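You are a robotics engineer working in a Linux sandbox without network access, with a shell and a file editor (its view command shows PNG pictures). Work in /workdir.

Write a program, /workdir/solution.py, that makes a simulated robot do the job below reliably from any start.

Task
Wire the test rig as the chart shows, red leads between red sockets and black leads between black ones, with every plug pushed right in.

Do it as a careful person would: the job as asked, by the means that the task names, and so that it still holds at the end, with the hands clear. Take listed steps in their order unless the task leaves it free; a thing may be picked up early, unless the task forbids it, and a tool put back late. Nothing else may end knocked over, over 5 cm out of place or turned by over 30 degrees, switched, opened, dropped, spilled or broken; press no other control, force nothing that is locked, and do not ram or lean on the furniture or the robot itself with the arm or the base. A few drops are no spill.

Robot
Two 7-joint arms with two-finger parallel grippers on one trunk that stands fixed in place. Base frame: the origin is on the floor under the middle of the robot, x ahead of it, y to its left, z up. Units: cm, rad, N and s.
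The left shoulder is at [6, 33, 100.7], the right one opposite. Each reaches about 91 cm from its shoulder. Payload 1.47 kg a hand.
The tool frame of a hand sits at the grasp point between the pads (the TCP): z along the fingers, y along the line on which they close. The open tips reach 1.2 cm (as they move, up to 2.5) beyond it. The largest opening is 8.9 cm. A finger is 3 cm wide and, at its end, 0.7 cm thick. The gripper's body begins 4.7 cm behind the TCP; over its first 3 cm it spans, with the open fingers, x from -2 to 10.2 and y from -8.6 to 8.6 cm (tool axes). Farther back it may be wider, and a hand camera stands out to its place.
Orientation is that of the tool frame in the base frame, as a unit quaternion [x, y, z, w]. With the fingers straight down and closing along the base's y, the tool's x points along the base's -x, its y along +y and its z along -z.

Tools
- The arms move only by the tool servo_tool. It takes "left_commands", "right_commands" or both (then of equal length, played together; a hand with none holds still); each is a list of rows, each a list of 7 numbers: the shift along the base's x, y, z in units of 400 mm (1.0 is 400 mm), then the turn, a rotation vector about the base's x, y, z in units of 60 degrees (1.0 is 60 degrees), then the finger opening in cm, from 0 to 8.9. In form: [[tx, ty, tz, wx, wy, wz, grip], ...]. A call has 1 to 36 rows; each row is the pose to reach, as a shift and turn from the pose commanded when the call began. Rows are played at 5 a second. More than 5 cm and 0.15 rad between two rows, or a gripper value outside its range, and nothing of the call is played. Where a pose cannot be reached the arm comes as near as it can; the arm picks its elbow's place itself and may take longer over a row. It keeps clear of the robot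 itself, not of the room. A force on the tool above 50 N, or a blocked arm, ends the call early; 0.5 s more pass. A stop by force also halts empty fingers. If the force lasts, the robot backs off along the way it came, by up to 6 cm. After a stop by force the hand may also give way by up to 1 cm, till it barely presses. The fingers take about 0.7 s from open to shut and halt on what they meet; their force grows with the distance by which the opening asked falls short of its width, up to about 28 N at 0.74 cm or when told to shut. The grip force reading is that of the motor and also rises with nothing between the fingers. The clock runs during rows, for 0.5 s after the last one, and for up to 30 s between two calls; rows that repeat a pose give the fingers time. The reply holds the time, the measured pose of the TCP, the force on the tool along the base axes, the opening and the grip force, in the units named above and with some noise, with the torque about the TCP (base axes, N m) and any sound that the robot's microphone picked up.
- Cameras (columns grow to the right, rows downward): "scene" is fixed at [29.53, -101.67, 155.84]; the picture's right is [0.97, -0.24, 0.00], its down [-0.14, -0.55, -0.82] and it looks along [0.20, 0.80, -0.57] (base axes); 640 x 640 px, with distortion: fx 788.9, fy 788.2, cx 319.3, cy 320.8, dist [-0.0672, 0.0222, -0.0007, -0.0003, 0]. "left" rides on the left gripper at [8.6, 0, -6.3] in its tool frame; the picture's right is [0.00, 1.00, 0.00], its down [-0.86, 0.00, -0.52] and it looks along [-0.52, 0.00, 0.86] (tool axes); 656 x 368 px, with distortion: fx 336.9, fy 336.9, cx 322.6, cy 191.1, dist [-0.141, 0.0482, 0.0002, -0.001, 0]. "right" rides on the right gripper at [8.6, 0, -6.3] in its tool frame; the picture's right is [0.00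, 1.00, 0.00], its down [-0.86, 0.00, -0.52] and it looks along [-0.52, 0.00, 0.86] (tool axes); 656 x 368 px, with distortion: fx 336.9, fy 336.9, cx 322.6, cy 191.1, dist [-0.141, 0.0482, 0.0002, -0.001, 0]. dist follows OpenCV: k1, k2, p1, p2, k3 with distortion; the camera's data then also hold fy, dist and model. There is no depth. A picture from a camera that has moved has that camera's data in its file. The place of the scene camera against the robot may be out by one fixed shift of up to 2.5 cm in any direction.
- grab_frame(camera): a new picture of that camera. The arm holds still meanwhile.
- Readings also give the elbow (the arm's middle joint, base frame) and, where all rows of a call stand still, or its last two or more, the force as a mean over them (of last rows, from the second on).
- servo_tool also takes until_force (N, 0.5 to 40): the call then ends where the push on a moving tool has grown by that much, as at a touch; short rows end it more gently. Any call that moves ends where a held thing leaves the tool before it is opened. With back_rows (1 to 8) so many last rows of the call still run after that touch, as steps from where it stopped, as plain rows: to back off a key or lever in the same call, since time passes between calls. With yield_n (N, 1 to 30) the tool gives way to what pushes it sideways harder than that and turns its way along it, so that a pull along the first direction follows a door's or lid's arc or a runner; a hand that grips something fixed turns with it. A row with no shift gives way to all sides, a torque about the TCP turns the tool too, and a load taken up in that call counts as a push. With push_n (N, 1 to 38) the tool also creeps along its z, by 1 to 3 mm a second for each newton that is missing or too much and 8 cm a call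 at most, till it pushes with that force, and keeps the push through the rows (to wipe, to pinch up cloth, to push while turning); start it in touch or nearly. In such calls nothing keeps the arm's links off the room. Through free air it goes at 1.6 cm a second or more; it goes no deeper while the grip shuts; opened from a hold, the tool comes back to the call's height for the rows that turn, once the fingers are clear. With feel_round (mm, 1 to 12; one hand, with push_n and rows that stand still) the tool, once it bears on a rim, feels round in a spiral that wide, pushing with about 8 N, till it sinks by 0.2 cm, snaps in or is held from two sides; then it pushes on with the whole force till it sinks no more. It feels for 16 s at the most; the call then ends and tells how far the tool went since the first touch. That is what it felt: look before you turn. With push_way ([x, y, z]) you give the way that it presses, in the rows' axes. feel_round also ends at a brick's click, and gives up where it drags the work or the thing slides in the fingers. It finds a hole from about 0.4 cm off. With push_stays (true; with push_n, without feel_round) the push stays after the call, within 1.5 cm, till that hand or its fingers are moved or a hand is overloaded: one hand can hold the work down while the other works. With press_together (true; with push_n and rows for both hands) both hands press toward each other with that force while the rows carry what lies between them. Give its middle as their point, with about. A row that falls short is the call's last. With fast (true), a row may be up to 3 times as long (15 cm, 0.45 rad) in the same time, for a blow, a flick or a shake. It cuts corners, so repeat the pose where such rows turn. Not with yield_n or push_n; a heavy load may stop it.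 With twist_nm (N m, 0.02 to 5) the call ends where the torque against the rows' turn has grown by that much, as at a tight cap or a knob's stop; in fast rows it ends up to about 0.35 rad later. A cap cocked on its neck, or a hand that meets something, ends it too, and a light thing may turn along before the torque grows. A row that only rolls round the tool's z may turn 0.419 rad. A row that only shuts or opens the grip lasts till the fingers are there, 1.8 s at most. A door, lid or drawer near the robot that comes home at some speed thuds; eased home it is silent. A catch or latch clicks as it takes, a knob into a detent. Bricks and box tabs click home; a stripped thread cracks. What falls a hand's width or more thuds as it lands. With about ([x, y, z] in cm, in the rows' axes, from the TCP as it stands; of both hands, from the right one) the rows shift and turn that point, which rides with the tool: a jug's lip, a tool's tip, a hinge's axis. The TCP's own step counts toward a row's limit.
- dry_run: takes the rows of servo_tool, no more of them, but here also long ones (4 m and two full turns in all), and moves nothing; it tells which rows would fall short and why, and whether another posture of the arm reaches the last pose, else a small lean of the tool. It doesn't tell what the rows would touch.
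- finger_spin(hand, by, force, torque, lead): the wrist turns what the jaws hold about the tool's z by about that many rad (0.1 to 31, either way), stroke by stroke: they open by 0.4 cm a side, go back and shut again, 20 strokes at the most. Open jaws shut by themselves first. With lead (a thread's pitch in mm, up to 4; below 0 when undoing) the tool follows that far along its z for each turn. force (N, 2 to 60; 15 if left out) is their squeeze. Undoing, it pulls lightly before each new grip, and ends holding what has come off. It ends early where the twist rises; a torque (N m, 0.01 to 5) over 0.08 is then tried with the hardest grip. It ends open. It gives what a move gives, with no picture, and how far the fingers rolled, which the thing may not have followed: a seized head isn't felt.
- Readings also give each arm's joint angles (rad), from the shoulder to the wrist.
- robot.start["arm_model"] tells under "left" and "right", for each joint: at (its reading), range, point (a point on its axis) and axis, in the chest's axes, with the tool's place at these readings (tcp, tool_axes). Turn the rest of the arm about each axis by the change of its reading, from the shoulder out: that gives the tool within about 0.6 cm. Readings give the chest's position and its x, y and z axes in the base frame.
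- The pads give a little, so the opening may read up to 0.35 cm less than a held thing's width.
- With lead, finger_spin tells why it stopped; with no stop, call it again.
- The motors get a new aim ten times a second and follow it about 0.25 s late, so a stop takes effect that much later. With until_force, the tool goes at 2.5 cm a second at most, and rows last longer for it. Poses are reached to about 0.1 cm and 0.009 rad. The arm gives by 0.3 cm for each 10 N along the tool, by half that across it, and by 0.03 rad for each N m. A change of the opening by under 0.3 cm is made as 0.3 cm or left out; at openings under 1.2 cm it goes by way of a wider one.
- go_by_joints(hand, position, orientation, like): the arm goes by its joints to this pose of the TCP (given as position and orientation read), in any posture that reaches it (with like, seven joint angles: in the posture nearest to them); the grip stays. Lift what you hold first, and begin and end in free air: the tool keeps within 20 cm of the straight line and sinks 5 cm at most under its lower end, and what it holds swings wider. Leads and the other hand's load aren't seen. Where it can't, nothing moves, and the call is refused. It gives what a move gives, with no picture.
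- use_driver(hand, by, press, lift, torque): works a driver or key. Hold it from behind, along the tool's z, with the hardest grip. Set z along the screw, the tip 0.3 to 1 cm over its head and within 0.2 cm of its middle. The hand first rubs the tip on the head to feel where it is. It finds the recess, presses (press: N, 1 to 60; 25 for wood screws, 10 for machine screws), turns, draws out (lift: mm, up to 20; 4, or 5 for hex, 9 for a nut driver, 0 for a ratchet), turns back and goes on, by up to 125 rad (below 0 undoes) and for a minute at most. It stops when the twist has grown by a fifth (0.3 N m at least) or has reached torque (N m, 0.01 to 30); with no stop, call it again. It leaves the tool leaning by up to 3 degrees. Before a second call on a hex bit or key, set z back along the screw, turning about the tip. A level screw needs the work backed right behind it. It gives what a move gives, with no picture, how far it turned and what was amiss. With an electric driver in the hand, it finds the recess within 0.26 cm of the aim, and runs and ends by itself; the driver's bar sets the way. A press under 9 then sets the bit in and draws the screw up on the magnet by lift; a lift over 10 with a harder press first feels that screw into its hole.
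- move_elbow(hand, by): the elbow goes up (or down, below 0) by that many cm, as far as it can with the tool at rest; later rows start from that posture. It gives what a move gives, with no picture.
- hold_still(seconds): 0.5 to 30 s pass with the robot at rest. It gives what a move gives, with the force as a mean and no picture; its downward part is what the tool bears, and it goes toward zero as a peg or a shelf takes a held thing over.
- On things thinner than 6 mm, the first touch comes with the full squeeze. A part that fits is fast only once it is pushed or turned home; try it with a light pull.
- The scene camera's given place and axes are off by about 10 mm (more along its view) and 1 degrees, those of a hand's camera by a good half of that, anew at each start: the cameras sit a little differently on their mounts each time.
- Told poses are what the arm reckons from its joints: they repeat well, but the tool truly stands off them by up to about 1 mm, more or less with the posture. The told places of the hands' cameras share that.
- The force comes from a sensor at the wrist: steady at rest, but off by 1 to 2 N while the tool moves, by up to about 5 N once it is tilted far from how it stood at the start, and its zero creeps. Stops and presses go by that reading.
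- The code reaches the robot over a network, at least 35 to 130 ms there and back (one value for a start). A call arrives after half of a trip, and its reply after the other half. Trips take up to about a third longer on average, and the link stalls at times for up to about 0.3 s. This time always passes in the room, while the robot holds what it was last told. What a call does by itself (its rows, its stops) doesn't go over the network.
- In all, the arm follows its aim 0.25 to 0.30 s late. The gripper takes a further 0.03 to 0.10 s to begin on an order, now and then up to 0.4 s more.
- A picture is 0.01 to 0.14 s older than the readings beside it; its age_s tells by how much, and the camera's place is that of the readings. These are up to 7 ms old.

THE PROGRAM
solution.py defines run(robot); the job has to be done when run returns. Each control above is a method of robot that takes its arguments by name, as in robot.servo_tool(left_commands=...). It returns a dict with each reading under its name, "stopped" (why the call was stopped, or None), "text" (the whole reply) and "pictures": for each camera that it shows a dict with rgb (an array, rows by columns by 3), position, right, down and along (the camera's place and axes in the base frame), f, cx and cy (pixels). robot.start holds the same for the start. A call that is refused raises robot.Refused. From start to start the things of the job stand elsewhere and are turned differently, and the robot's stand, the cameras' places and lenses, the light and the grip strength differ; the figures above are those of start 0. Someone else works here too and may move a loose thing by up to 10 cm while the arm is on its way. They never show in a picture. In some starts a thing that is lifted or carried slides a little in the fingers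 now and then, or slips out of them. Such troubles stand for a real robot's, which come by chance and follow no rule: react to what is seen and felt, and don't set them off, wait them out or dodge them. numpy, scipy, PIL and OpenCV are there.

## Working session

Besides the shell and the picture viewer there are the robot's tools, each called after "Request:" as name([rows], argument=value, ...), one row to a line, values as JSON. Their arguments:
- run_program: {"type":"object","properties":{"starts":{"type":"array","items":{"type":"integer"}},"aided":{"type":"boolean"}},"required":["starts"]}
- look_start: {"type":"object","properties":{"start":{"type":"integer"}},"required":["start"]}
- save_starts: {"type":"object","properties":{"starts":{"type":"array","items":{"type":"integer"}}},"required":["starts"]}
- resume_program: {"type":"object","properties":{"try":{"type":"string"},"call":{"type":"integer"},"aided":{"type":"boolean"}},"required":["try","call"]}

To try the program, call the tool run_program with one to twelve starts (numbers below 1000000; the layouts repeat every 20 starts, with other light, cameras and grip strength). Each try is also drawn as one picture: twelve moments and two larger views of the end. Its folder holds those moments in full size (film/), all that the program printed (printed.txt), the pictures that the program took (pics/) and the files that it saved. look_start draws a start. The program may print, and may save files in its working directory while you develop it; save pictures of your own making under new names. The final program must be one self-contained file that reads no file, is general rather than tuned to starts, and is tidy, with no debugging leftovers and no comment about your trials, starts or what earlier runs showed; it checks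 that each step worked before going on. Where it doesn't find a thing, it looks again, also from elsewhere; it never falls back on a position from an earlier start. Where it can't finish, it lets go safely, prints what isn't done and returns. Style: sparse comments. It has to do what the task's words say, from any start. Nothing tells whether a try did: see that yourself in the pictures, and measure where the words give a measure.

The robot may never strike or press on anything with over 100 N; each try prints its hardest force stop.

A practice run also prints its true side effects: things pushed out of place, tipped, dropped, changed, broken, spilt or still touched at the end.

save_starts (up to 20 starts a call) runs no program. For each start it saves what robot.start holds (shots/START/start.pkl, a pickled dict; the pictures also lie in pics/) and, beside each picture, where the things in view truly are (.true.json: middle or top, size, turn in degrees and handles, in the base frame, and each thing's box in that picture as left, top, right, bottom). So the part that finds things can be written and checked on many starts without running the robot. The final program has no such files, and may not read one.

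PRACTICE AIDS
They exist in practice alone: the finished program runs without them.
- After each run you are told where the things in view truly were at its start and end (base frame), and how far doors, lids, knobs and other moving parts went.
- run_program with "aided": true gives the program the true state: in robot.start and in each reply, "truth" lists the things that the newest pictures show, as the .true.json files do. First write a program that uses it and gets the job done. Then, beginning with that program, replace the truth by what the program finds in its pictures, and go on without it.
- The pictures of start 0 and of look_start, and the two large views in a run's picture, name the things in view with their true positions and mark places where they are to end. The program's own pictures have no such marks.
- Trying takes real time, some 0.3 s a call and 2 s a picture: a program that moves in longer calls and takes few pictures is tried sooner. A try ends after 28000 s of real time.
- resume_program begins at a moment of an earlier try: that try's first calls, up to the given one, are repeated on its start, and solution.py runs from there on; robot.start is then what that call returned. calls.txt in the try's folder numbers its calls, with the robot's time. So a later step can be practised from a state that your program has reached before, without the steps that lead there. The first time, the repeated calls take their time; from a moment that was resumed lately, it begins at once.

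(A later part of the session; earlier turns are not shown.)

```bash
cd /workdir; cat src/60_arm.py src/70_plan.py
```

```text
# ---------------------------------------------------------------- moving

class Trouble(Exception):
    """A step that did not work; the job takes another look and tries again."""


class Arm:
    def __init__(self, job, hand):
        self.job, self.hand, self.world = job, hand, job.world
        start = job.robot.start
        self.kin = Kinematics(start["arm_model"][hand], np.array(start["chest position"], float))
        self.mount = np.zeros(6)
        self.grip = float(np.clip(self.read("gripper_width"), 0, WIDE))
        self.other, self.parked = None, self.q

    def read(self, name):
        return np.array(self.job.readings[f"{self.hand}_{name}"], float)

    @property
    def q(self):
        return self.read("joint angles")

    @property
    def pose(self):
        return self.read("position"), Rotation.from_quat(self.read("orientation")).as_matrix()

    @property
    def width(self):
        return float(self.read("gripper_width"))

    def look(self):
        picture = self.job.call("grab_frame", camera=self.hand)["pictures"][self.hand]
        return View(picture, self.mount, self.hand, self.width)

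    def clearance(self, Q, planning=False):
        """For each posture, the room left round the links, round the hand, and to standing cords.

        In planning, the other arm is taken to be parked and the fingers to be nearly shut.
        """
        balls = self.kin.balls(Q.reshape(-1, 7), RELEASE if planning else self.grip)
        room = np.minimum(self.world.distance(balls), balls[..., 2] - self.world.bench + 0.4)
        post = self.kin.shoulder
        room[:, 8:] = np.minimum(room[:, 8:], segment_distance(balls[:, 8:], post - 27 * UP, post + 3 * UP) - 8)
        theirs = self.other.kin.balls(self.other.parked if planning else self.other.q, WIDE)[0]
        theirs = cKDTree(np.r_[theirs[:LINKS + 5], self.other.kin.shoulder[None]])
        room = np.minimum(room, theirs.query(balls, distance_upper_bound=30)[0] - 7.5) - BALL_RADII
        cords = self.world.cord_distance(balls[:, 9:LINKS + len(BODY_BALLS) + 4]) - BALL_RADII[9:LINKS + len(BODY_BALLS) + 4]
        return [part.min(1).reshape(Q.shape[:-1]) for part in (room[:, :LINKS], room[:, LINKS:], cords)]

    def comfort(self, Q):
        """A cost that grows near joint limits and obstacles."""
        return 6 * np.maximum(0.55 - self.kin.margin(Q), 0) + 0.35 * np.maximum(5 - self.clearance(Q)[0], 0)

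    def postures(self, p, R, planning=False):
        """Clear postures that reach the pose."""
        Q, ok = self.kin.solve(np.r_[self.q[None], self.kin.seeds(p)], p, R)
        Q = Q[ok & (self.kin.margin(Q) > 0.15)]
        if not len(Q):
            return Q
        links, hand, _ = self.clearance(Q, planning)
        elbow = self.kin.forward(Q)[2][:, 3]
        Q = Q[(links > 1.2) & (hand > 0.3) & (elbow[:, 2] > self.kin.shoulder[2] + 3)]
        return Q[[i for i in range(len(Q)) if not (np.abs(Q[:i] - Q[i]).max(1) < 0.25).any()]]

    def play(self, poses, grip=None, **options):
        """Go through the poses; the reason is returned if the move was stopped."""
        if grip is not None:
            self.grip = float(grip)
        for first in range(0, len(poses), 36):
            p0, R0 = self.pose
            rows = [[*map(float, np.r_[(p - p0) / 40, turn_between(R0, R) / (np.pi / 3)]), self.grip]
                    for p, R in poses[first:first + 36]]
            reply = self.job.call("servo_tool", **{f"{self.hand}_commands": rows}, **options)
            if reply["stopped"]:
                return reply["stopped"]
            if norm(poses[first + len(rows) - 1][0] - self.pose[0]) > 1.5:
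                return "the arm fell short"
        return None

    def through(self, waypoints, grip=None, step=3.0, **options):
        return self.play(interpolate([self.pose] + list(waypoints), step), grip, **options)

    def move(self, p, R=None, grip=None, step=3.0, **options):
        return self.through([(np.array(p, float), self.pose[1] if R is None else R)], grip, step, **options)

    def set_grip(self, grip):
        if grip != self.grip:
            self.play([self.pose], grip)

    def end_of(self, poses, hand_room=0.3):
        """The posture in which the tool path would end; None if it can't be followed safely."""
        path, ok = self.kin.follow(self.q[None], [p for p, _ in poses], [R for _, R in poses])
        path = np.r_[self.q[None], path[:, 0]]
        links, hand, cords = self.clearance(path)
        margin = self.kin.margin(path)
        if (ok[0] and margin.min() > min(0.12, margin[0] - 0.02) and links.min() > min(1.0, links[0] - 0.2)
                and hand.min() > min(hand_room, hand[0] - 0.2) and cords.min() > min(0.5, cords[[0, -1]].min() - 1)):
            return path[-1]
        return None

    def joint_route(self, goal):
        """Joint waypoints to a posture that keep the hand well over the bench; None if none is found."""
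        def rooms(Q):
            height = self.kin.balls(Q, self.grip)[:, LINKS:, 2] - self.world.bench
            return np.array([part.min() for part in self.clearance(Q)] + [height.min()])

        def clear(a, b):
            return (rooms(np.linspace(a, b, int(np.abs(b - a).max() / 0.08) + 2)) > need).all()

        ends = np.array([self.q, goal])
        need = np.minimum([1.5, 3.0, 1.5, 20.0], rooms(ends) - [0.3, 0.3, 0.5, 1.0])
        if clear(*ends):
            return ends
        random = np.random.default_rng(0)
        for spread in np.linspace(0.1, 0.8, 250):
            via = np.clip(ends.mean(0) + spread * random.normal(size=7), self.kin.low + 0.3, self.kin.high - 0.3)
            if (rooms(via[None]) > need).all() and clear(ends[0], via) and clear(via, ends[1]):
                return np.array([ends[0], via, ends[1]])
        return None

    def take_posture(self, goal):
        route = self.joint_route(goal)
        if route is None:
            return False
        for a, b in zip(route[:-1], route[1:]):
            hops = int(np.ceil(np.max(np.abs(b - a) / [1.1, 0.8, 1.1, 0.8, 1.2, 1.0, 3.2])))
            for q in np.linspace(a, b, hops + 1)[1:]:
                p, R = (x[0] for x in self.kin.forward(q)[:2])
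                try:
                    reply = self.job.call("go_by_joints", hand=self.hand, position=p.tolist(),
                                          orientation=Rotation.from_matrix(R).as_quat().tolist(), like=q.tolist())
                except self.job.robot.Refused:
                    return False
                if reply["stopped"]:
                    return False
        return True

    def go(self, poses):
        """Bring the empty hand to the handiest of some poses in free air; False if it reaches none."""
        lines = []
        for rank, (p, R) in enumerate(poses):
            angle = norm(turn_between(self.pose[1], R))
            if angle < 2.0:
                line = interpolate([self.pose, (p, R)], 4.0, 0.13)
                end = self.end_of(line, 2.5)
                if end is not None:
                    lines.append((self.comfort(end[None])[0] + 0.4 * angle + 0.12 * rank, line))
        lines.sort(key=lambda option: option[0])
        if lines and lines[0][0] < 1.8:
            return self.play(lines[0][1]) is None
        found = [(rank, q) for rank, (p, R) in enumerate(poses) for q in self.postures(p, R)]
        if found:
            ranks, Q = map(np.array, zip(*found))
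            cost = (self.comfort(Q) + 0.4 * norm(Q - self.q) + 0.12 * ranks
                    + 0.5 * np.abs(Q[:, 4]) + 0.3 * np.abs(Q[:, 2]))
            start = self.q
            if any(self.take_posture(q) for q in Q[np.argsort(cost)[:3]]):
                return True
            if np.abs(self.q - start).max() > 0.02:
                return False
        return bool(lines) and self.play(lines[0][1]) is None

    def look_from(self, eye, target, yaws=(0, 0.4, -0.4, 0.8, -0.8, 1.3, -1.3)):
        """A picture of `target` from `eye`, its top toward one of the yaws; None if out of reach."""
        eye = np.array(eye, float)
        along = unit(np.asarray(target, float) - eye)
        rotations = [frame(along, np.cross(along, heading(yaw))) @ CAMERA_AXES.T for yaw in yaws]
        return self.look() if self.go([(eye - R @ CAMERA_PLACE, R) for R in rotations]) else None

    def park(self):
        p = self.kin.shoulder + ([22, -1, 15] if self.hand == "left" else [24, -14, 15])
        if norm(self.pose[0] - p) > 2 and self.go([(p, frame(-UP, heading(yaw))) for yaw in (0.3, -0.3, 0.9, -0.9)]):
            self.parked = self.q


# ---------------------------------------------------------------- planning

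LOOK_HEIGHT, SHOULDER_ROOM = 11.0, 0.4
REACH = BARREL_L / 2 + PIN_L


def hand_distance(points, opening):
    """From points in the tool frame to the hand."""
    folded = np.concatenate([points[..., :1], np.abs(points[..., 1:2]) - opening / 2, points[..., 2:]], -1)
    balls = hand_balls(opening)
    balls = balls[balls[:, 2] < -1]
    return np.min([box_distance(folded, (-FINGER_HALF, 0, -0.8), (FINGER_HALF, 0.7, FINGER_TIP)),
                   box_distance(folded, (-0.7, 0, -1.8), (0.7, 1.35, 1.8)),
                   (norm(points[..., None, :] - balls[:, :3]) - balls[:, 3]).min(-1)], 0)


class Grasp:
    """The hand on a plug's barrel, leaning toward its cord, the fingers just short of its shoulder.

    `depth` is how far the fingertips pass the plug's axis. `centre` and `axis` are in the tool frame.
    """

    def __init__(self, plug, roll, lean, opening, depth):
        self.style, self.opening, self.cost = (roll, lean, opening, depth), opening, 0.0
        a = plug.axis
        inward = turn(a * roll) @ frame(a, -UP + [1e-3, 0, 0])[:, 0]
        self.R = frame(np.cos(lean) * inward + np.sin(lean) * a, -a)
        along = BARREL_L / 2 - SHOULDER_ROOM - FINGER_TIP * np.sin(lean) - FINGER_HALF * np.cos(lean)
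        inset = depth - FINGER_TIP * np.cos(lean) - FINGER_HALF * abs(np.sin(lean))
        self.p = plug.centre + along * a + inset * inward
        self.retreat = -inward
        self.centre, self.axis = (plug.centre - self.p) @ self.R, a @ self.R

    @property
    def tip(self):
        return self.centre + REACH * self.axis

    def contact(self):
        """The length of the barrel that lies between the pads."""
        line = self.centre + np.linspace(-0.5, 0.5, 28)[:, None] * BARREL_L * self.axis
        return BARREL_L * np.mean((np.abs(line[:, 0]) < FINGER_HALF) & (line[:, 2] < FINGER_TIP - 0.03))

    def shoulder_room(self):
        """How far the barrel stands out beyond the fingers."""
        corners = np.array([[-FINGER_HALF, 0, FINGER_TIP], [-FINGER_HALF, 0, -0.8]])
        return BARREL_L / 2 - ((corners - self.centre) @ self.axis).max()

    def tip_room(self, world):
        tips = self.p + np.array([[x, side * (self.opening / 2 + y), FINGER_TIP] for x in (-1.5, 0, 1.5)
                                  for side in (-1, 1) for y in (0, 0.7)]) @ self.R.T
        return np.minimum(tips[:, 2] - world.bench, world.rig_distance(tips)).min()

    def over(self, place, yaw, height):
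        """The tool pose that has the pin upright, its tip `height` over a place."""
        R = frame(-UP, heading(yaw)) @ frame(self.axis, UP).T
        return place + height * UP - R @ self.tip, R

    def sighting(self, place, yaw, height):
        """The pose with the pin upright and its tip `height` up the camera's line of sight to a place."""
        p, R = self.over(place, yaw, 0)
        ray = R @ (self.tip - CAMERA_PLACE)
        return p + ray * height / ray[2], R

    def hover(self, socket, yaw):
        return self.sighting(socket + 1.6 * heading(yaw), yaw, 3.0)

    def lying(self, place, yaw):
        """The tool pose that has the plug level at a place, with the hand over it."""
        R = frame(heading(yaw), -UP) @ frame(self.axis, UP).T
        return place - R @ self.centre, R


def clutter_near(plug, plugs, bench):
    """Rows of (x, y, z, radius, harm) for the plugs and cords round a plug."""
    rows = [np.zeros((0, 5))]
    for other in plugs:
        if other is not plug:
            line = other.centre + np.outer([-2, -0.8, -0.4, 0, 0.4, 0.8, 1.8, 2.4, 2.8], other.axis)
            rows.append(np.c_[line, [0.3] + [BARREL_R] * 5 + [PIN_R] * 3, [3] + [5] * 5 + [3] * 3])
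        if other.cord is not None and len(other.cord) > 1:
            cord = np.r_[other.cord, 0.5 * (other.cord[1:] + other.cord[:-1])]
            if other is plug or other.mate is plug:
                cord = cord[norm(cord - plug.tail) > 2.5]
            low = cord[:, 2] < bench + 0.7
            cord[low, 2] = bench + 0.2
            rows.append(np.c_[cord, np.full(len(cord), 0.2), np.where(low, 2.5, 1.2)])
    rows = np.concatenate(rows)
    return rows[norm(rows[:, :3] - plug.centre) < 18]


def grasps(world, plug, clutter, least_contact=1.0):
    """Ways to take a plug, the cheapest first."""
    lying = plug.centre[2] < world.bench + 1.3
    rolls = (np.array([0, 0.1, -0.1, 0.18, -0.18, 0.26, -0.26]) if lying
             else np.arange(-5, 7) * np.pi / 6 if abs(plug.axis[2]) > 0.5 else np.arange(-4, 5) * 0.3)
    styles = [(4 * abs(lean - 0.18) + (2.0 if lying else 0.2) * abs(roll), roll, lean)
              for roll in rolls for lean in (0.18, 0.09, 0.02, 0.28, 0.4)]
    options = []
    for base, roll, lean in sorted(styles):
        if options and base > min(grasp.cost for grasp in options) + 1.0:
            break
        found = []
        for opening, depth in itertools.product((3.0, 2.4, 1.9), (0.8, 0.57, 0.45, 0.33, 0.22)):
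            grasp = Grasp(plug, roll, lean, opening, depth)
            contact = grasp.contact()
            grasp.cost = base + 0.4 * (3 - opening) + 1.2 * max(0, 2 - contact) + 2.5 * max(0, 0.57 - depth)
            if contact < least_contact or grasp.tip_room(world) < 0.03 or any(g.cost <= grasp.cost for g in found):
                continue
            way = grasp.p + np.arange(0, 8, 1.3)[:, None, None] * grasp.retreat
            balls = hand_balls(opening)
            centres = way + balls[:, :3] @ grasp.R.T
            room = np.minimum(world.distance(centres), centres[..., 2] - world.bench) - balls[:, 3]
            room = room[:, balls[:, 2] < 1.5].min()
            if room < 0.15:
                continue
            grasp.cost += 2.5 * max(0, 0.6 - room)
            grasp.cost += sum(1.5 / (1 + 10 * norm((np.array(grasp.style) - style) * [1, 1, 0.2, 0.6]))
                              for style in plug.failed)
            if len(clutter):
                local = (clutter[:, :3] - way) @ grasp.R
                gap = np.minimum(hand_distance(local, opening).min(0),
                                 box_distance(local[0], (-1.5, -opening / 2, -1), (1.5, opening / 2, FINGER_TIP)))
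                grasp.cost += (clutter[:, 4] * np.clip((0.1 + 1.3 * clutter[:, 3] - gap) / 0.4, 0, 1)).max()
            found.append(grasp)
        if found:
            options.append(min(found, key=lambda grasp: grasp.cost))
    return sorted(options, key=lambda grasp: grasp.cost)


def carry_route(grasp, end, high, swing=0):
    """Waypoints from the grasp to a pose, crossing at a given height."""
    lifted = grasp.p + 4 * grasp.retreat
    raised, arrived = (np.r_[p[:2], max(high, p[2])] for p in (lifted, end[0]))
    route = [(lifted, grasp.R), (raised, grasp.R)]
    if swing:
        route.append((0.7 * raised + 0.3 * arrived, turn(swing * UP) @ grasp.R))
    return route + [(arrived, end[1]), end]


def way_out(pose, yaw):
    """Waypoints that take the open fingers off a seated plug."""
    p, R = pose
    return [(p - 4.5 * heading(yaw) + 0.4 * UP, R), (p - 9 * heading(yaw) + 12 * UP, R)]


def simulate(arm, starts, paths):
    """A cost for each start posture and tool path; infinite where the arm can't follow."""
    length = max(map(len, paths))
    padded = [path + path[-1:] * (length - len(path)) for path in paths]
    positions = np.array([[p for p, _ in path] for path in padded]).swapaxes(0, 1)
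    rotations = np.array([[R for _, R in path] for path in padded]).swapaxes(0, 1)
    Q, ok = arm.kin.follow(np.array(starts), positions, rotations)
    margin = arm.kin.margin(Q).min(0)
    cost = np.full(len(paths), np.inf)
    ok &= margin > 0.13
    if ok.any():
        links, hand, cords = (room.min(0) for room in arm.clearance(Q[:, ok], planning=True))
        travel = np.abs(np.diff(Q[:, ok], axis=0)).sum((0, 2))
        strain = 5 * np.maximum(0.5 - margin[ok], 0) + 0.5 * np.maximum(4 - links, 0) + 0.08 * travel
        cost[ok] = np.where((links > 0.8) & (hand > 0), strain + 0.4 * np.clip(0.5 - cords, 0, 3), np.inf)
    return cost


Plan = namedtuple("Plan", "cost arm posture grasp yaw swing")


def best_plan(arms, options, ways):
    """The best arm, posture, grasp and way on; ways(grasp) lists (cost, yaw, swing, waypoints)."""
    best = None
    for grasp, (arm, extra) in itertools.product(options, arms):
        if best is not None and best.cost < grasp.cost + extra + 1.2:
            continue
        look = (grasp.p + LOOK_HEIGHT * grasp.retreat, grasp.R)
        postures = arm.postures(*look, planning=True)[:12] if norm(grasp.p - arm.kin.shoulder) < 92 else []
        routes = [(cost, yaw, swing, interpolate([look, (grasp.p, grasp.R)] + route, 5.0, 0.2))
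                  for cost, yaw, swing, route in ways(grasp)] if len(postures) else []
        choices = list(itertools.product(routes, postures))
        if choices:
            cost = simulate(arm, [posture for _, posture in choices], [route[3] for route, _ in choices])
            cost += np.array([route[0] for route, _ in choices]) + grasp.cost + extra
            route, posture = choices[cost.argmin()]
            if np.isfinite(cost.min()) and (best is None or cost.min() < best.cost):
                best = Plan(cost.min(), arm, posture, grasp, route[1], route[2])
    return best


def ways_to_socket(grasp, socket, facing):
    ways = []
    for offset, swing in itertools.product((0, 0.3, -0.3, 0.6, -0.6, 0.9, -0.9), (0, 1.5, -1.5)):
        yaw = facing + offset
        route = carry_route(grasp, grasp.hover(socket, yaw), socket[2] + 9, swing)
        angle = norm(turn_between(route[-3][1], route[-2][1]))
        if angle < 2.6 and not (swing and angle > norm(turn_between(grasp.R, route[-1][1])) - 0.5):
            seated = grasp.over(socket, yaw, -PIN_L)
            ways.append((0.8 * offset ** 2 + 0.3 * abs(swing), yaw, swing, route + [seated] + way_out(seated, yaw)))
    return ways
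```

```bash
cd /workdir; cat src/80_job.py
```

```text
# ---------------------------------------------------------------- the job

MAX_FAILURES = 10


class Job:
    def __init__(self, robot):
        self.robot, self.readings, self.heard_snap = robot, dict(robot.start), False
        self.world = World(wall=200.0)
        self.arms = {hand: Arm(self, hand) for hand in HANDS}
        self.left, self.right = self.arms["left"], self.arms["right"]
        self.left.other, self.right.other = self.right, self.left
        self.busy = self.right
        # Until the wall has been seen, only the room that the left arm already takes is known to be free.
        self.world.wall = float(max((self.left.kin.balls(self.left.q, WIDE)[0, :, 1] + BALL_RADII).max(), 47.0))
        self.sockets = {}
        self.leads = {colour: Leads(colour, self.world, self.sockets) for colour in COLOURS}
        self.failures = {(link, colour): 0 for link in CHART for colour in COLOURS}
        self.bench_heights = []

    def call(self, name, **arguments):
        reply = getattr(self.robot, name)(**arguments)
        self.readings.update(reply)
        self.heard_snap |= any(line.startswith("heard") and "snap" in line for line in reply["text"].splitlines())
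        return reply

    def use(self, arm):
        arm.other.park()
        self.busy = arm
        return arm

    def arm_choices(self):
        return [(self.busy, 0.0), (self.busy.other, 0.4)]

    def plugs(self):
        return [plug for leads in self.leads.values() for plug in leads.loose + list(leads.seated.values())]

    # ------------------------------------------------------------ looking

    def look_round(self, y, variant=0, arm=None):
        """Four pictures of the sockets and the bench before them, round one place along the row."""
        world = self.world
        y = min(y + (0, -13, 13, 0, -25, 25)[variant % 6], world.wall - 27)
        if arm is None:
            arm = self.busy if abs(y - self.busy.kin.shoulder[1]) < 46 else self.busy.other
        self.use(arm).set_grip(WIDE)
        side = 1 if arm.pose[0][1] > y else -1
        shift = 3.0 * (variant % 3 == 1) - 3.0 * (variant % 3 == 2)
        views = [arm.look_from([world.row - back + shift, y + side * dy, world.bench + 37],
                               [world.row - aim - 5 * (variant % 6 == 3), y + side * dy * 0.7, world.bench])
                 for back, aim, dy in ((20, 10, 9), (4, 11, 9), (4, 11, -9), (20, 12, -9))]
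        return [view for view in views if view is not None]

    def survey(self):
        """Find the sockets, calibrate both hand cameras on them, and find the leads."""
        world, top = self.world, self.world.bench + 6.7
        views = [View(self.robot.start["pictures"][hand], arm.mount, hand, arm.grip) for hand, arm in self.arms.items()]
        first = [view.at_height(pixels, top)[0, 0] for view in views for pixels in find_pairs(view, top)]
        if first:
            world.row = float(np.median(first))
        for arm in self.arms.values():
            arm.move(np.r_[arm.pose[0][:2], max(arm.pose[0][2], top + 26)], grip=WIDE)
        for variant in range(5):
            views += self.look_round(-16, variant, self.right) + self.look_round(22, variant, self.left)
            pairs = match_pairs(views, top)
            if len(pairs) == len(PORTS):
                break
            world.row = float(np.median([places[0, 0] for places, _ in pairs])) if pairs else 45.0 + 7 * variant
        else:
            raise Trouble(f"{len(pairs)} of {len(PORTS)} socket pairs were found")
        sightings = []
        for port, (places, seen) in zip(PORTS, pairs):
            for k, colour in enumerate(COLOURS):
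                self.sockets[port, colour] = places[k]
                sightings += [(view, (port, colour), pixels[k]) for view, pixels in seen]
        error = adjust(self.sockets, sightings, {hand: arm.mount for hand, arm in self.arms.items()})
        for view in views:
            view.place(view.mount)
        world.set_rig(self.sockets)
        self.bench_heights.append(world.bench)
        wall = find_wall(views, world, self.sockets)
        if wall is not None:
            world.wall = wall - 0.5
        dev("survey", self, error, wall)
        self.take_in(views)

    def take_in(self, views):
        if len(views) < 2:
            return
        for leads in self.leads.values():
            leads.update(views)
            for a, b in CHART:
                if a in leads.seated and b in leads.seated:
                    self.follow_arch(views, leads, leads.seated[a], leads.seated[b])
        cords = [plug.cord for plug in self.plugs() if plug.port and plug.cord is not None]
        self.world.arches = np.concatenate([np.zeros((0, 3))] + cords)
        dev("seen", self, views)

    def follow_arch(self, views, leads, a, b):
        in_sight = min(sum(visibility(view, self.world, a.colour, end.tail[None])[0] for view in views) for end in (a, b))
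        if in_sight > 1.5 and (a.cord is None or support(views, self.world, a.colour, a.cord) < 0.8):
            arrivals, path = trace(views, self.world, a, [b] + leads.loose)
            a.cord = arrivals[b][1] if b in arrivals else path
            dev("arch", a, b, arrivals)

    # ------------------------------------------------------------ handling a plug

    def look_closer(self, arm, plug, grasp):
        """Check from close by that the plug is still there, and refine its place."""
        views = [arm.look()]
        if arm.move(grasp.p + 3.5 * grasp.retreat, grasp.R, until_force=5):
            raise Trouble("something is in the way over a plug")
        views.append(arm.look())
        for view in views:
            add_maps(view, self.world)
        near = fit_plug(views, self.world, plug.colour, plug.centre, plug.axis, 0.4)
        dev("near", plug, near)
        if near is None or near.score < 0.55 or norm(near.centre - plug.centre) > 1.3 or near.axis @ plug.axis < 0.93:
            raise Trouble("a plug is no longer where it was seen")
        ray = unit(near.centre - views[1].p)
        centre, axis = near.centre + 0.6 * ray * ((plug.centre - near.centre) @ ray), unit(near.axis + 0.5 * plug.axis)
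        lowest = self.world.bench + BARREL_R
        if centre[2] < lowest + 0.22 and abs(axis[2]) < 0.1 and ray[2] < -0.5:
            centre, axis = centre + ray * (lowest - centre[2]) / ray[2], unit(axis * [1, 1, 0])
        plug.centre, plug.axis = centre, axis

    def take(self, plug, plan):
        """Grip a plug as planned; returns the grasp as it was made."""
        arm = self.use(plan.arm)
        arm.set_grip(plan.grasp.opening)
        try:
            if not arm.take_posture(plan.posture):
                raise Trouble("the arm found no way to a plug")
            try:
                self.look_closer(arm, plug, plan.grasp)
                return self.close_on(arm, plug, Grasp(plug, *plan.grasp.style))
            except Trouble:
                arm.set_grip(plan.grasp.opening)
                arm.move(plan.grasp.p + LOOK_HEIGHT * plan.grasp.retreat, until_force=8)
                raise
        except Trouble:
            plug.failed.append(plan.grasp.style)
            raise

    def close_on(self, arm, plug, grasp):
        room = grasp.tip_room(self.world)
        feel = room < 0.25 and grasp.retreat[2] > 0.9
        goal = grasp.p - (room + 0.35) * feel * grasp.retreat
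        way = interpolate([arm.pose, (grasp.p + 2.2 * grasp.retreat, grasp.R), (grasp.p + 0.9 * grasp.retreat, grasp.R)])
        touched = arm.play(way + interpolate([way[-1], (goal, grasp.R)], 0.25), until_force=3)
        short = (arm.pose[0] - grasp.p) @ grasp.retreat
        dev("touch", touched, short, room, feel)
        if touched and short > grasp.style[3] - 0.12:
            raise Trouble("the fingers met something before they were round the plug")
        if touched and abs(short + room) < 0.25 and plug.centre[2] < self.world.bench + 0.8:
            self.bench_heights.append(self.world.bench + short + room + 0.1)
            self.world.bench = float(np.median(self.bench_heights))
        if touched or feel:
            arm.move(arm.pose[0] + (0.08 if touched else -short) * grasp.retreat)
        arm.set_grip(0)
        if not 1.05 < arm.width < 1.45:
            raise Trouble(f"the fingers closed to {arm.width:.1f} cm, which is not a plug's width")
        grasp.p, grasp.R = arm.pose
        grasp.centre, grasp.axis = (plug.centre - grasp.p) @ grasp.R * [1, 0, 1], unit(plug.axis @ grasp.R * [1, 0, 1])
        return grasp

    def line_up(self, arm, grasp, socket, yaw):
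        """Measure the held plug and the hole in one picture; returns the hole's place."""
        for _ in range(3):
            if not 1.05 < arm.width < 1.45:
                raise Trouble("a plug slipped out of the fingers")
            view, before = arm.look(), grasp.tip
            centre, axis, clear = fit_held(view, arm.pose, grasp.centre, grasp.axis)
            tilt = np.arccos(min(1.0, axis @ grasp.axis))
            hole, plain = find_hole(view, socket)
            dev("held", centre - grasp.centre, axis, tilt, clear, hole - socket, plain)
            if clear.sum() < 1.4:
                raise Trouble("the plug in the fingers can't be made out")
            grasp.centre, grasp.axis = centre, axis
            if norm(grasp.tip - before) < 0.25 and tilt < 0.1:
                break
            if arm.move(*grasp.hover(socket, yaw), until_force=8):
                raise Trouble("the hand met something over a socket")
        return hole if plain > 0.45 else socket

    def insert(self, arm, grasp, socket, yaw):
        hole = self.line_up(arm, grasp, socket, yaw)
        # Coming down the line of sight makes up for the one thing that the picture can't tell.
        way = interpolate([arm.pose, grasp.sighting(hole, yaw, 2.0), grasp.sighting(hole, yaw, 0.7)], 1.0)
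        way += interpolate([way[-1], grasp.sighting(hole, yaw, 0.05), grasp.over(hole, yaw, -PIN_L - 0.4)], 0.2)
        level = grasp.over(hole, yaw, 0)[0][2]
        self.heard_snap = False
        arm.play(way, until_force=4)
        dev("first", arm.pose[0] - grasp.over(hole, yaw, 0)[0])
        if arm.pose[0][2] > level + 1.0:
            raise Trouble("the plug met something before it reached its socket")
        for force, options in ((25, {"feel_round": 4}), (33, {})):
            arm.play([arm.pose] * 8, push_n=force, push_way=[0, 0, -1], **options)
            depth = level - arm.pose[0][2]
            dev("pushed", arm, depth, self.heard_snap)
            if self.heard_snap and depth > 0.6:
                return
            if depth < 0.6:
                break
        if depth > PIN_L - 0.3 and arm.move(arm.pose[0] + 1.0 * UP, step=0.15, until_force=3) and level - arm.pose[0][2] > PIN_L - 0.3:
            return
        raise Trouble("a plug did not go home")

    def lay_down(self, arm, grasp, plug):
        """Put a held plug down on open bench, and lift the hand."""
        world, (p, R) = self.world, arm.pose
        high = max(p[2] + 3, world.bench + 13)
        arm.move(np.r_[p[:2], high], until_force=12)
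        clutter = clutter_near(plug, [other for other in self.plugs() if other not in (plug, plug.mate)], world.bench)
        options = []
        for x, dy, yaw in itertools.product(world.row - np.array([12, 15, 18]), (0, 4, -4, 9, -9), np.arange(8) * np.pi / 4):
            place = np.array([x, min(plug.centre[1] + dy, world.wall - 14), world.bench + BARREL_R])
            pose = grasp.lying(place, yaw)
            crowd = max(0, 3.5 - norm(clutter[:, :3] - place).min(initial=9)) + max(0, 7.5 - world.rig_distance(place))
            pull = norm(place - 3 * heading(yaw) - plug.mate.tail) - 30 if plug.mate and plug.mate.port else 0
            options.append((crowd + max(pull, 0) + 0.08 * norm(place - plug.centre) + 0.8 * abs(np.cos(yaw))
                            + 0.5 * norm(turn_between(R, pose[1])) - 0.4 * heading(yaw) @ plug.axis, place, yaw, pose))
        for _, place, yaw, (goal, turned) in sorted(options, key=lambda option: option[0])[:60]:
            route = [(np.r_[goal[:2], high], turned), (goal + 1.0 * UP, turned)]
            if arm.end_of(interpolate([arm.pose] + route)) is not None:
                if arm.through(route, until_force=10) is None:
                    arm.move(goal - 0.2 * UP, step=0.3, until_force=3)
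                plug.centre, plug.axis = place, heading(yaw)
                break
        arm.set_grip(2.6)
        p, R = arm.pose
        arm.through([(p - 4 * R[:, 2], R), (np.r_[(p - 4 * R[:, 2])[:2], high + 3], R)], until_force=8)

    def plug_in(self, plug, port, plan):
        arm, socket = plan.arm, self.sockets[port, plug.colour]
        dev("plan", plug, port, plan)
        grasp = self.take(plug, plan)
        try:
            stopped = arm.through(carry_route(grasp, grasp.hover(socket, plan.yaw), socket[2] + 9, plan.swing),
                                  until_force=10)
            if stopped:
                raise Trouble(f"carrying a plug: {stopped}")
            self.insert(arm, grasp, socket, plan.yaw)
        except Trouble:
            self.lay_down(arm, grasp, plug)
            raise
        self.leads[plug.colour].seat(plug, port)
        arm.set_grip(RELEASE)
        arm.through(way_out(arm.pose, plan.yaw), until_force=6)

    def rake(self, plug):
        """Draw a plug out from the foot of a unit with the shut fingers; False if that can't be done."""
        world = self.world
        gap = float(world.rig_distance(plug.centre))
        away = unit([world.rig_distance(plug.centre + d) - gap for d in np.eye(3) * [0.1, 0.1, 0]])
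        options = []
        for roll, side in itertools.product((0.3, 0.45, 0.6), (1, -1)):
            grasp = Grasp(plug, 0, 0, 0.0, 0)
            grasp.R = frame(-np.cos(roll) * UP - np.sin(roll) * away, side * np.cross(UP, away))
            tip = plug.centre - away * min(2.1, gap - 0.95)
            tip[2] = world.bench + 0.7 * np.sin(roll)
            grasp.p, grasp.retreat, grasp.cost = tip - FINGER_TIP * grasp.R[:, 2], -grasp.R[:, 2], roll
            balls = hand_balls(0)
            if (world.rig_distance(grasp.p + balls[:, :3] @ grasp.R.T) - balls[:, 3]).min() > 0.15:
                options.append(grasp)
        stroke = away * (8.0 - max(gap - 0.8, 2.3))
        plan = best_plan(self.arm_choices(), options, lambda g: [(0, 0, 0, [(g.p + stroke, g.R), (g.p + stroke + 12 * UP, g.R)])])
        dev("rake", plug, gap, plan)
        if plan is None:
            return False
        arm, grasp = self.use(plan.arm), plan.grasp
        arm.set_grip(0)
        if not arm.take_posture(plan.posture):
            return False
        if arm.move(grasp.p + 2.5 * grasp.retreat, grasp.R, until_force=4) is None:
            arm.move(grasp.p - 0.3 * grasp.retreat, step=0.3, until_force=3)
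            arm.move(arm.pose[0] + stroke + 0.03 * UP, until_force=12)
        arm.move(arm.pose[0] + 12 * unit(UP + grasp.retreat), until_force=8)
        return True

    def shift(self, plug):
        """Move a plug that can't be brought in from where it lies."""
        world = self.world
        if world.rig_distance(plug.centre) < 6.5 and plug.centre[2] < world.bench + 3 and self.rake(plug):
            return
        clutter = clutter_near(plug, self.plugs(), world.bench)
        reversed_plug = Plug(plug.colour, plug.centre, -plug.axis)
        reversed_plug.failed = plug.failed
        options = [(grasp, way) for way in (plug, reversed_plug) for grasp in grasps(world, way, clutter, 0.6)[:4]]
        plan = best_plan(self.arm_choices(), [grasp for grasp, _ in options],
                         lambda g: [(0, 0, 0, [(g.p + 4 * g.retreat + 8 * UP, g.R)])])
        dev("shift", plug, plan)
        if plan is None:
            raise Trouble("a plug lies out of reach")
        raise Trouble("shift is not written yet")

    # ------------------------------------------------------------ the order of work

    def plan_for(self, plug, port, options):
        socket, facing = self.sockets[port, plug.colour], self.world.facing[port, plug.colour]
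        return best_plan(self.arm_choices(), options[:6], lambda grasp: ways_to_socket(grasp, socket, facing))

    def grasps_of(self, plug, without=None):
        others = [other for other in self.plugs() if other is not without]
        return grasps(self.world, plug, clutter_near(plug, others, self.world.bench))

    def finish_lead(self, end):
        plug = end.mate
        if plug is None or (end.surety < 0.7 and self.failures[self.current] < 3):
            raise Trouble(f"the other end of a {end.colour} lead was not found")
        self.focus = 0.7 * plug.centre[1] + 0.3 * end.centre[1]
        plan = self.plan_for(plug, PARTNER[end.port], self.grasps_of(plug))
        if plan is None or plan.grasp.cost > 3.5:
            self.shift(plug)
            raise Trouble("a plug had to be moved first")
        self.plug_in(plug, PARTNER[end.port], plan)
        self.focus = 0.5 * (plug.centre[1] + end.centre[1])

    def beginnings(self, leads):
        """Ways to begin a lead of one colour: (cost, link, plug, port, grasps)."""
        links = [link for link in CHART if not any(port in leads.seated for port in link)]
        groups = []
        for plug in leads.loose:
            if plug.mate is None or (plug.mate.port is None and [plug.mate, plug] not in groups):
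                groups.append([plug] if plug.mate is None else [plug, plug.mate])

        def misfit(link, group):
            middle = np.mean([self.sockets[port, leads.colour][1] for port in link])
            return (np.mean([plug.centre[1] for plug in group]) - middle - 10) ** 2 + 1e4 * (len(group) == 1)

        count = min(len(links), len(groups))
        matches = min((list(zip(some, others)) for some in itertools.combinations(links, count)
                       for others in itertools.permutations(groups, count)),
                      key=lambda match: sum(misfit(*pair) for pair in match))
        for link, group in matches:
            if self.failures[link, leads.colour] >= MAX_FAILURES:
                continue
            for plug in group:
                options, mate = self.grasps_of(plug), plug.mate
                later = self.grasps_of(mate, plug)[:1] if mate else []
                cost = (options[0].cost if options else 12) + 0.4 * min([4] + [grasp.cost for grasp in later])
                cost += 0.015 * abs(plug.centre[1] - self.focus) + 0.3 * self.failures[link, leads.colour]
                # The arch stands free of twist when the plugs keep their sides.
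                on_left = mate is not None and (plug.centre - mate.centre) @ np.cross(plug.axis + mate.axis, UP) > 0
                yield cost + 1.2 * on_left, link, plug, link[1], options
                yield cost + 0.5 + 1.2 * (not on_left), link, plug, link[0], options

    def start_lead(self):
        choices = sorted((choice for leads in self.leads.values() for choice in self.beginnings(leads)),
                         key=lambda choice: choice[0])
        if not choices:
            raise Trouble("no free lead was found")
        best = None
        for cost, link, plug, port, options in choices[:8]:
            if best is not None and best[0] < cost + 1.5:
                break
            plan = self.plan_for(plug, port, options)
            if plan is not None and (best is None or cost + plan.cost - options[0].cost < best[0]):
                best = (cost + plan.cost - options[0].cost, link, plug, port, plan)
        _, link, plug, port, plan = best or (*choices[0][:4], None)
        self.current, self.focus = (link, plug.colour), plug.centre[1] - 5
        if plan is None:
            self.shift(plug)
            raise Trouble("a plug had to be moved first")
        self.plug_in(plug, port, plan)
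        self.focus = 0.5 * (self.focus + plug.centre[1])

    def undone(self):
        return [(link, colour) for link, colour in self.failures
                if not all(port in self.leads[colour].seated for port in link)]

    def work(self):
        self.survey()
        self.focus = self.busy.pose[0][1]
        while True:
            todo = [task for task in self.undone() if self.failures[task] < MAX_FAILURES]
            if not todo:
                return
            begun = [((link, colour), self.leads[colour].seated[port]) for link, colour in todo
                     for port in link if port in self.leads[colour].seated]
            self.current, variant = begun[0][0] if begun else todo[0], 0
            try:
                if begun:
                    self.finish_lead(begun[0][1])
                else:
                    self.start_lead()
            except Trouble as trouble:
                print(f"{'-'.join(self.current[0])}, {self.current[1]}: {trouble}")
                variant = self.failures[self.current] if "not found" in str(trouble) else 0
                self.failures[self.current] += 1
            self.take_in(self.look_round(self.focus, variant))


def run(robot):
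    job = Job(robot)
    try:
        job.work()
    except Trouble as trouble:
        print(trouble)
    for arm in job.arms.values():
        arm.park()
    for link, colour in job.undone():
        print(f"Not done: the {colour} lead from {link[0]} to {link[1]}.")
```

```bash
cd /workdir; cat dev/devwrap.py dev/off.py dev/t_pair.py dev/sheet.py; ls runs; ls v | tail -30
```

```text
# ---- development only
import time as _time, pickle as _pickle, sys as _sys, os as _os, glob as _glob
np.set_printoptions(precision=2, suppress=True, linewidth=220)
class _Log:
    def __init__(s, robot):
        s.r = robot; s.start = robot.start; s.Refused = robot.Refused; s.n = 0; s.t0 = _time.time()
    def __getattr__(s, name):
        f = getattr(s.r, name)
        def g(**k):
            try: r = f(**k)
            except s.Refused as e:
                print('  # refused', name, e); raise
            s.n += 1
            h = k.get('hand') or k.get('camera') or ('left' if 'left_commands' in k else 'right')
            if name == 'grab_frame':
                fs = sorted(_glob.glob('pics/*.png'))
                print(f'  #{s.n} look {h} {_os.path.basename(fs[-1]) if fs else ""}')
                _Log.pics += 1
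            else:
                ex = {a: b for a, b in k.items() if not a.endswith('commands') and a not in ('hand', 'position', 'orientation', 'like', 'push_way')}
                print(f"  #{s.n} {name[:5]} {h} n{len(k.get(h + '_commands', []))} {ex or ''} t{r['time']} real{_time.time() - s.t0:.0f} p{r[h + '_position']} F{r[h + '_contact_force']} w{r[h + '_gripper_width']} q{np.array(r[h + '_joint angles'])}",
                      ('dq %.2f' % np.abs(np.array(k['like']) - r[h + '_joint angles']).max()) if 'like' in k else '', (r['stopped'] or '')[:110],
                      [l for l in r['text'].split('\n') if ':' not in l or l.split(':')[0].startswith(('sound', 'heard', 'feel'))] or '')
            return r
        return g
_Log.pics = 0
def _p(p): return 'None' if p is None else f'{p.colour[0]}{p.centre}{p.axis}{p.score:.2f}'
def _plan(p): return 'None' if p is None else f'{p.arm.hand} cost {p.cost:.2f} grasp {p.grasp.cost:.2f} style {np.array(p.grasp.style)} yaw {p.yaw:.2f} swing {p.swing}'
def _draw(v, plugs):
    im = v.rgb.copy()
    P = lambda x: np.clip(v.project(np.array(x))[0], -2000, 2000).round().astype(np.int32)
    for k, p in enumerate(plugs):
        if p.cord is not None:
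            uv = P(p.cord); uv = uv[uv[:, 0] > -900]
            for q in uv: cv2.circle(im, tuple(q), 1, (0, 255, 255) if p.colour == 'red' else (0, 255, 0), -1)
        a = P([p.centre - p.axis * 1.35, p.centre + p.axis * 1.35, p.tip])
        if (a > -900).all():
            cv2.line(im, tuple(a[0]), tuple(a[1]), (255, 255, 255), 1); cv2.circle(im, tuple(a[2]), 3, (0, 0, 255), 1)
    return im
_seen = [0]
def dev(what, *a):
    if what == 'survey':
        job = a[0]
        print('SURVEY', a[1:], job.world.bench, job.left.mount, job.right.mount)
        _pickle.dump(dict(sockets=job.sockets, wall=job.world.wall, mounts={h: x.mount for h, x in job.arms.items()}), open('state.pkl', 'wb'))
    elif what == 'seen':
        job, views = a; _seen[0] += 1
        print('SEEN', _seen[0], 'views', len(views), 'bench %.2f' % job.world.bench)
        for L in job.leads.values():
            ends = L.open_ends() + L.loose
            for i, p in enumerate(ends):
                print('     ', i, p.port or '', _p(p), 'mate', ends.index(p.mate) if p.mate in ends else None, '%.1f' % p.surety, 'cord', None if p.cord is None else len(p.cord))
        ims = [_draw(v, job.plugs()) for v in views[-8:]]
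        if len(ims) % 2: ims.append(ims[0] * 0)
        cv2.imwrite(f'seen{_seen[0]:02d}.jpg', np.vstack([np.hstack(ims[i:i + 2]) for i in range(0, len(ims), 2)])[:, :, ::-1])
        _pickle.dump(dict(leads={c: (L.loose, L.seated) for c, L in job.leads.items()} and {c: [dict(centre=p.centre, axis=p.axis, port=p.port, score=p.score, cord=p.cord) for p in L.loose + list(L.seated.values())] for c, L in job.leads.items()},
                          q={h: x.q for h, x in job.arms.items()}, parked={h: x.parked for h, x in job.arms.items()}, bench=job.world.bench), open(f'seen{_seen[0]:02d}.pkl', 'wb'))
    elif what == 'arch': print('ARCH', a[0].colour, a[0].port, [(e.port or _p(e), round(v[0], 2)) for e, v in a[2].items()], 'OK' if a[1] in a[2] else 'NOT FOLLOWED')
    elif what == 'near': print('NEAR', _p(a[0]), '->', _p(a[1]))
    elif what == 'plan': print('PLAN', a[1], _p(a[0]), _plan(a[2]))
    elif what == 'rake': print('RAKE', _p(a[0]), a[1], _plan(a[2]))
    elif what == 'shift': print('SHIFT', _p(a[0]), _plan(a[1]))
    elif what == 'pushed': print('PUSHED %.2f' % a[1], a[2])
    elif what == 'touch': print('TOUCH', bool(a[0]), np.array(a[1:]))
    else: print(what.upper(), *[np.round(x, 2) if isinstance(x, (float, np.ndarray)) else x for x in a])
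_run = run
def run(robot):
    out = _sys.stdout
    _sys.stdout = open('log.txt', 'w', buffering=1)
    try:
        _run(_Log(robot))
    finally:
        _sys.stdout = out
        L = open('log.txt').read().splitlines()
        print('snaps', sum(l.startswith('PUSHED') and 'True' in l for l in L), 'troubles', sum(l.startswith(('OUT-', 'LOW-', 'HIGH-')) for l in L), *[l for l in L if l.startswith('Not done')])
import glob,pickle,time,json,sys,os
for f in sorted(glob.glob('/workdir/src/*.py')): exec(compile(open(f).read(),f,'exec'))
def dev(*a): pass
np.set_printoptions(precision=2,suppress=True,linewidth=200)
def load(path):
    d=json.load(open(path.replace('.png','.json')))
    d['rgb']=cv2.imread(path)[:,:,::-1].copy()
    return d
def loadrun(run):
    st=pickle.load(open(f'{run}/state.pkl','rb'))
    w=World(); w.wall=max(st.get('wall',0),st['sockets']['OUT','red'][1]+17)
    w.set_rig(st['sockets'],[mkview(f,st) for f in looks(run,1)] if os.path.exists(f'{run}/seen01.pkl') else [])
    return st,w
def mkview(f,st,opening=8.9):
    h='left' if 'left' in os.path.basename(f) else 'right'
    v=View(load(f),st['mounts'][h],h,opening); v.name=os.path.basename(f); return v
def draw(v,plugs=(),paths=(),w=None):
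    im=v.rgb.copy()
    P=lambda x:np.clip(v.project(np.array(x))[0],-2000,2000).round().astype(np.int32)
    for k,p in enumerate(paths):
        if p is not None and len(p):
            uv=P(p); uv=uv[uv[:,0]>-900]
            if len(uv): cv2.polylines(im,[uv],False,[(0,255,255),(0,255,0),(255,0,255),(255,255,0),(80,120,255),(255,160,0)][k%6],1)
    for p in plugs:
        a=P([p.centre-p.axis*1.35,p.centre+p.axis*1.35,p.tip])
        if (a>-900).all():
            cv2.line(im,tuple(a[0]),tuple(a[1]),(0,255,0),1); cv2.circle(im,tuple(a[2]),3,(0,0,255),1)
            cv2.putText(im,'%.2f'%p.score,tuple(a[2]+4),0,0.35,(255,255,255))
    if w:
        for m,ax,lo,hi in [(b.middle,b.axes,b.low,b.high) for b in w.units]:
            for z in (0,lo[2]):
                uv=P(m+np.array([[lo[0],lo[1],z],[hi[0],lo[1],z],[hi[0],hi[1],z],[lo[0],hi[1],z]])@ax.T)
                for q in uv: cv2.circle(im,tuple(q),2,(0,255,255),-1)
    cv2.putText(im,getattr(v,'name',''),(3,12),0,0.4,(255,255,0))
    return im
def save(ims,out,cols=2):
    ims=list(ims)
    while len(ims)%cols: ims.append(ims[0]*0)
    cv2.imwrite(out,np.vstack([np.hstack(ims[i:i+cols]) for i in range(0,len(ims),cols)])[:,:,::-1])
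def looks(run,n):
    """Picture files that fed SEEN n."""
    L=open(f'{run}/log.txt').read().splitlines()
    i=[k for k,l in enumerate(L) if l.startswith(f'SEEN {n} ')][0]
    c=int(L[i].split()[3])
    return [f'{run}/pics/'+l.split()[-1] for l in L[:i] if ' look ' in l][-min(c,8):]
exec(open('/workdir/dev/off.py').read())
def truth(S):
    out=[]
    for f in glob.glob(f'shots/{S}/pics/*.true.json'):
        for o in json.load(open(f))['things']:
            if 'banana' in o['name']:
                m=np.array(o['centre'])
                if not any(norm(m-q)<0.3 for _,q in out): out.append((o['name'].split()[0],m))
    return out
def one(S):
    run=glob.glob(f'runs/00[67]_start{S}')[0]
    if not os.path.exists(run+'/state.pkl'): return ''
    st,w=loadrun(run)
    fs=sorted(f for f in glob.glob(run+'/pics/*.png') if 'scene' not in f)
    views=[mkview(f,st,8.9 if '000_' in f else 2.36) for f in fs]
    T=truth(S); s=f'== {S} truth {len(T)}\n'; res={}
    for c in COLOURS:
        P=find_plugs(views,w,st['sockets'],c)
        e=[min([norm(p.centre+0.25*p.axis-m) for cc,m in T if cc==c]) for p in P]
        s+=c+' '+' '.join('%.2f/%.1f'%(p.score,x) for p,x in zip(P,e))+' boxgap '+' '.join('%.1f'%w.rig_distance(p.centre) for p in P if w.rig_distance(p.centre)<6.5)+'\n'
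        rows=[]
        for i,p in enumerate(P):
            arr,op=trace(views,w,p,[q for q in P if q is not p])
            rows.append(','.join('%d:%.2f(%.1f)'%(P.index(q),a[0],norm(q.centre-p.centre)) for q,a in arr.items()) or '-')
        s+='   '+' | '.join(rows)+'\n'
    return s
if __name__=='__main__':
    from multiprocessing import Pool
    cv2.setNumThreads(1)
    for s in Pool(2).imap(one,[int(a) for a in sys.argv[1:]] or range(20)): print(s,end='',flush=True)
import sys
from PIL import Image, ImageDraw
def sheet(files, out, cols=2, scale=1.0):
    ims=[Image.open(f).convert('RGB') for f in files]
    ims=[i.resize((int(i.width*scale),int(i.height*scale)),Image.LANCZOS) if scale!=1 else i for i in ims]
    w=max(i.width for i in ims)
    rows=[ims[i:i+cols] for i in range(0,len(ims),cols)]
    H=sum(max(i.height for i in r) for r in rows)
    S=Image.new('RGB',(w*cols,H)); y=0; k=0
    d=ImageDraw.Draw(S)
    for r in rows:
        for j,i in enumerate(r):
            S.paste(i,(j*w,y)); d.text((j*w+3,y+3),files[k].split('/')[-1],fill=(255,255,0)); k+=1
        y+=max(i.height for i in r)
    S.save(out)
if __name__=='__main__':
    sheet(sys.argv[4:],sys.argv[1],int(sys.argv[2]),float(sys.argv[3]))
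002_start2
003_start2
004_start0
004_start1
004_start7
005_start2
006_start0
006_start1
006_start2
006_start3
006_start4
006_start5
006_start6
006_start7
006_start8
006_start9
007_start10
007_start11
007_start12
007_start13
007_start14
007_start15
007_start16
007_start17
007_start18
007_start19
008_start2
008_start5
009_start2
010_start5
011_start5
012_start5
a.png
b.png
hand0.png
hand1.png
o0.png
o1.png
scene0.png
scene1.png
scene2.png
scene3.png
scene4.png
```

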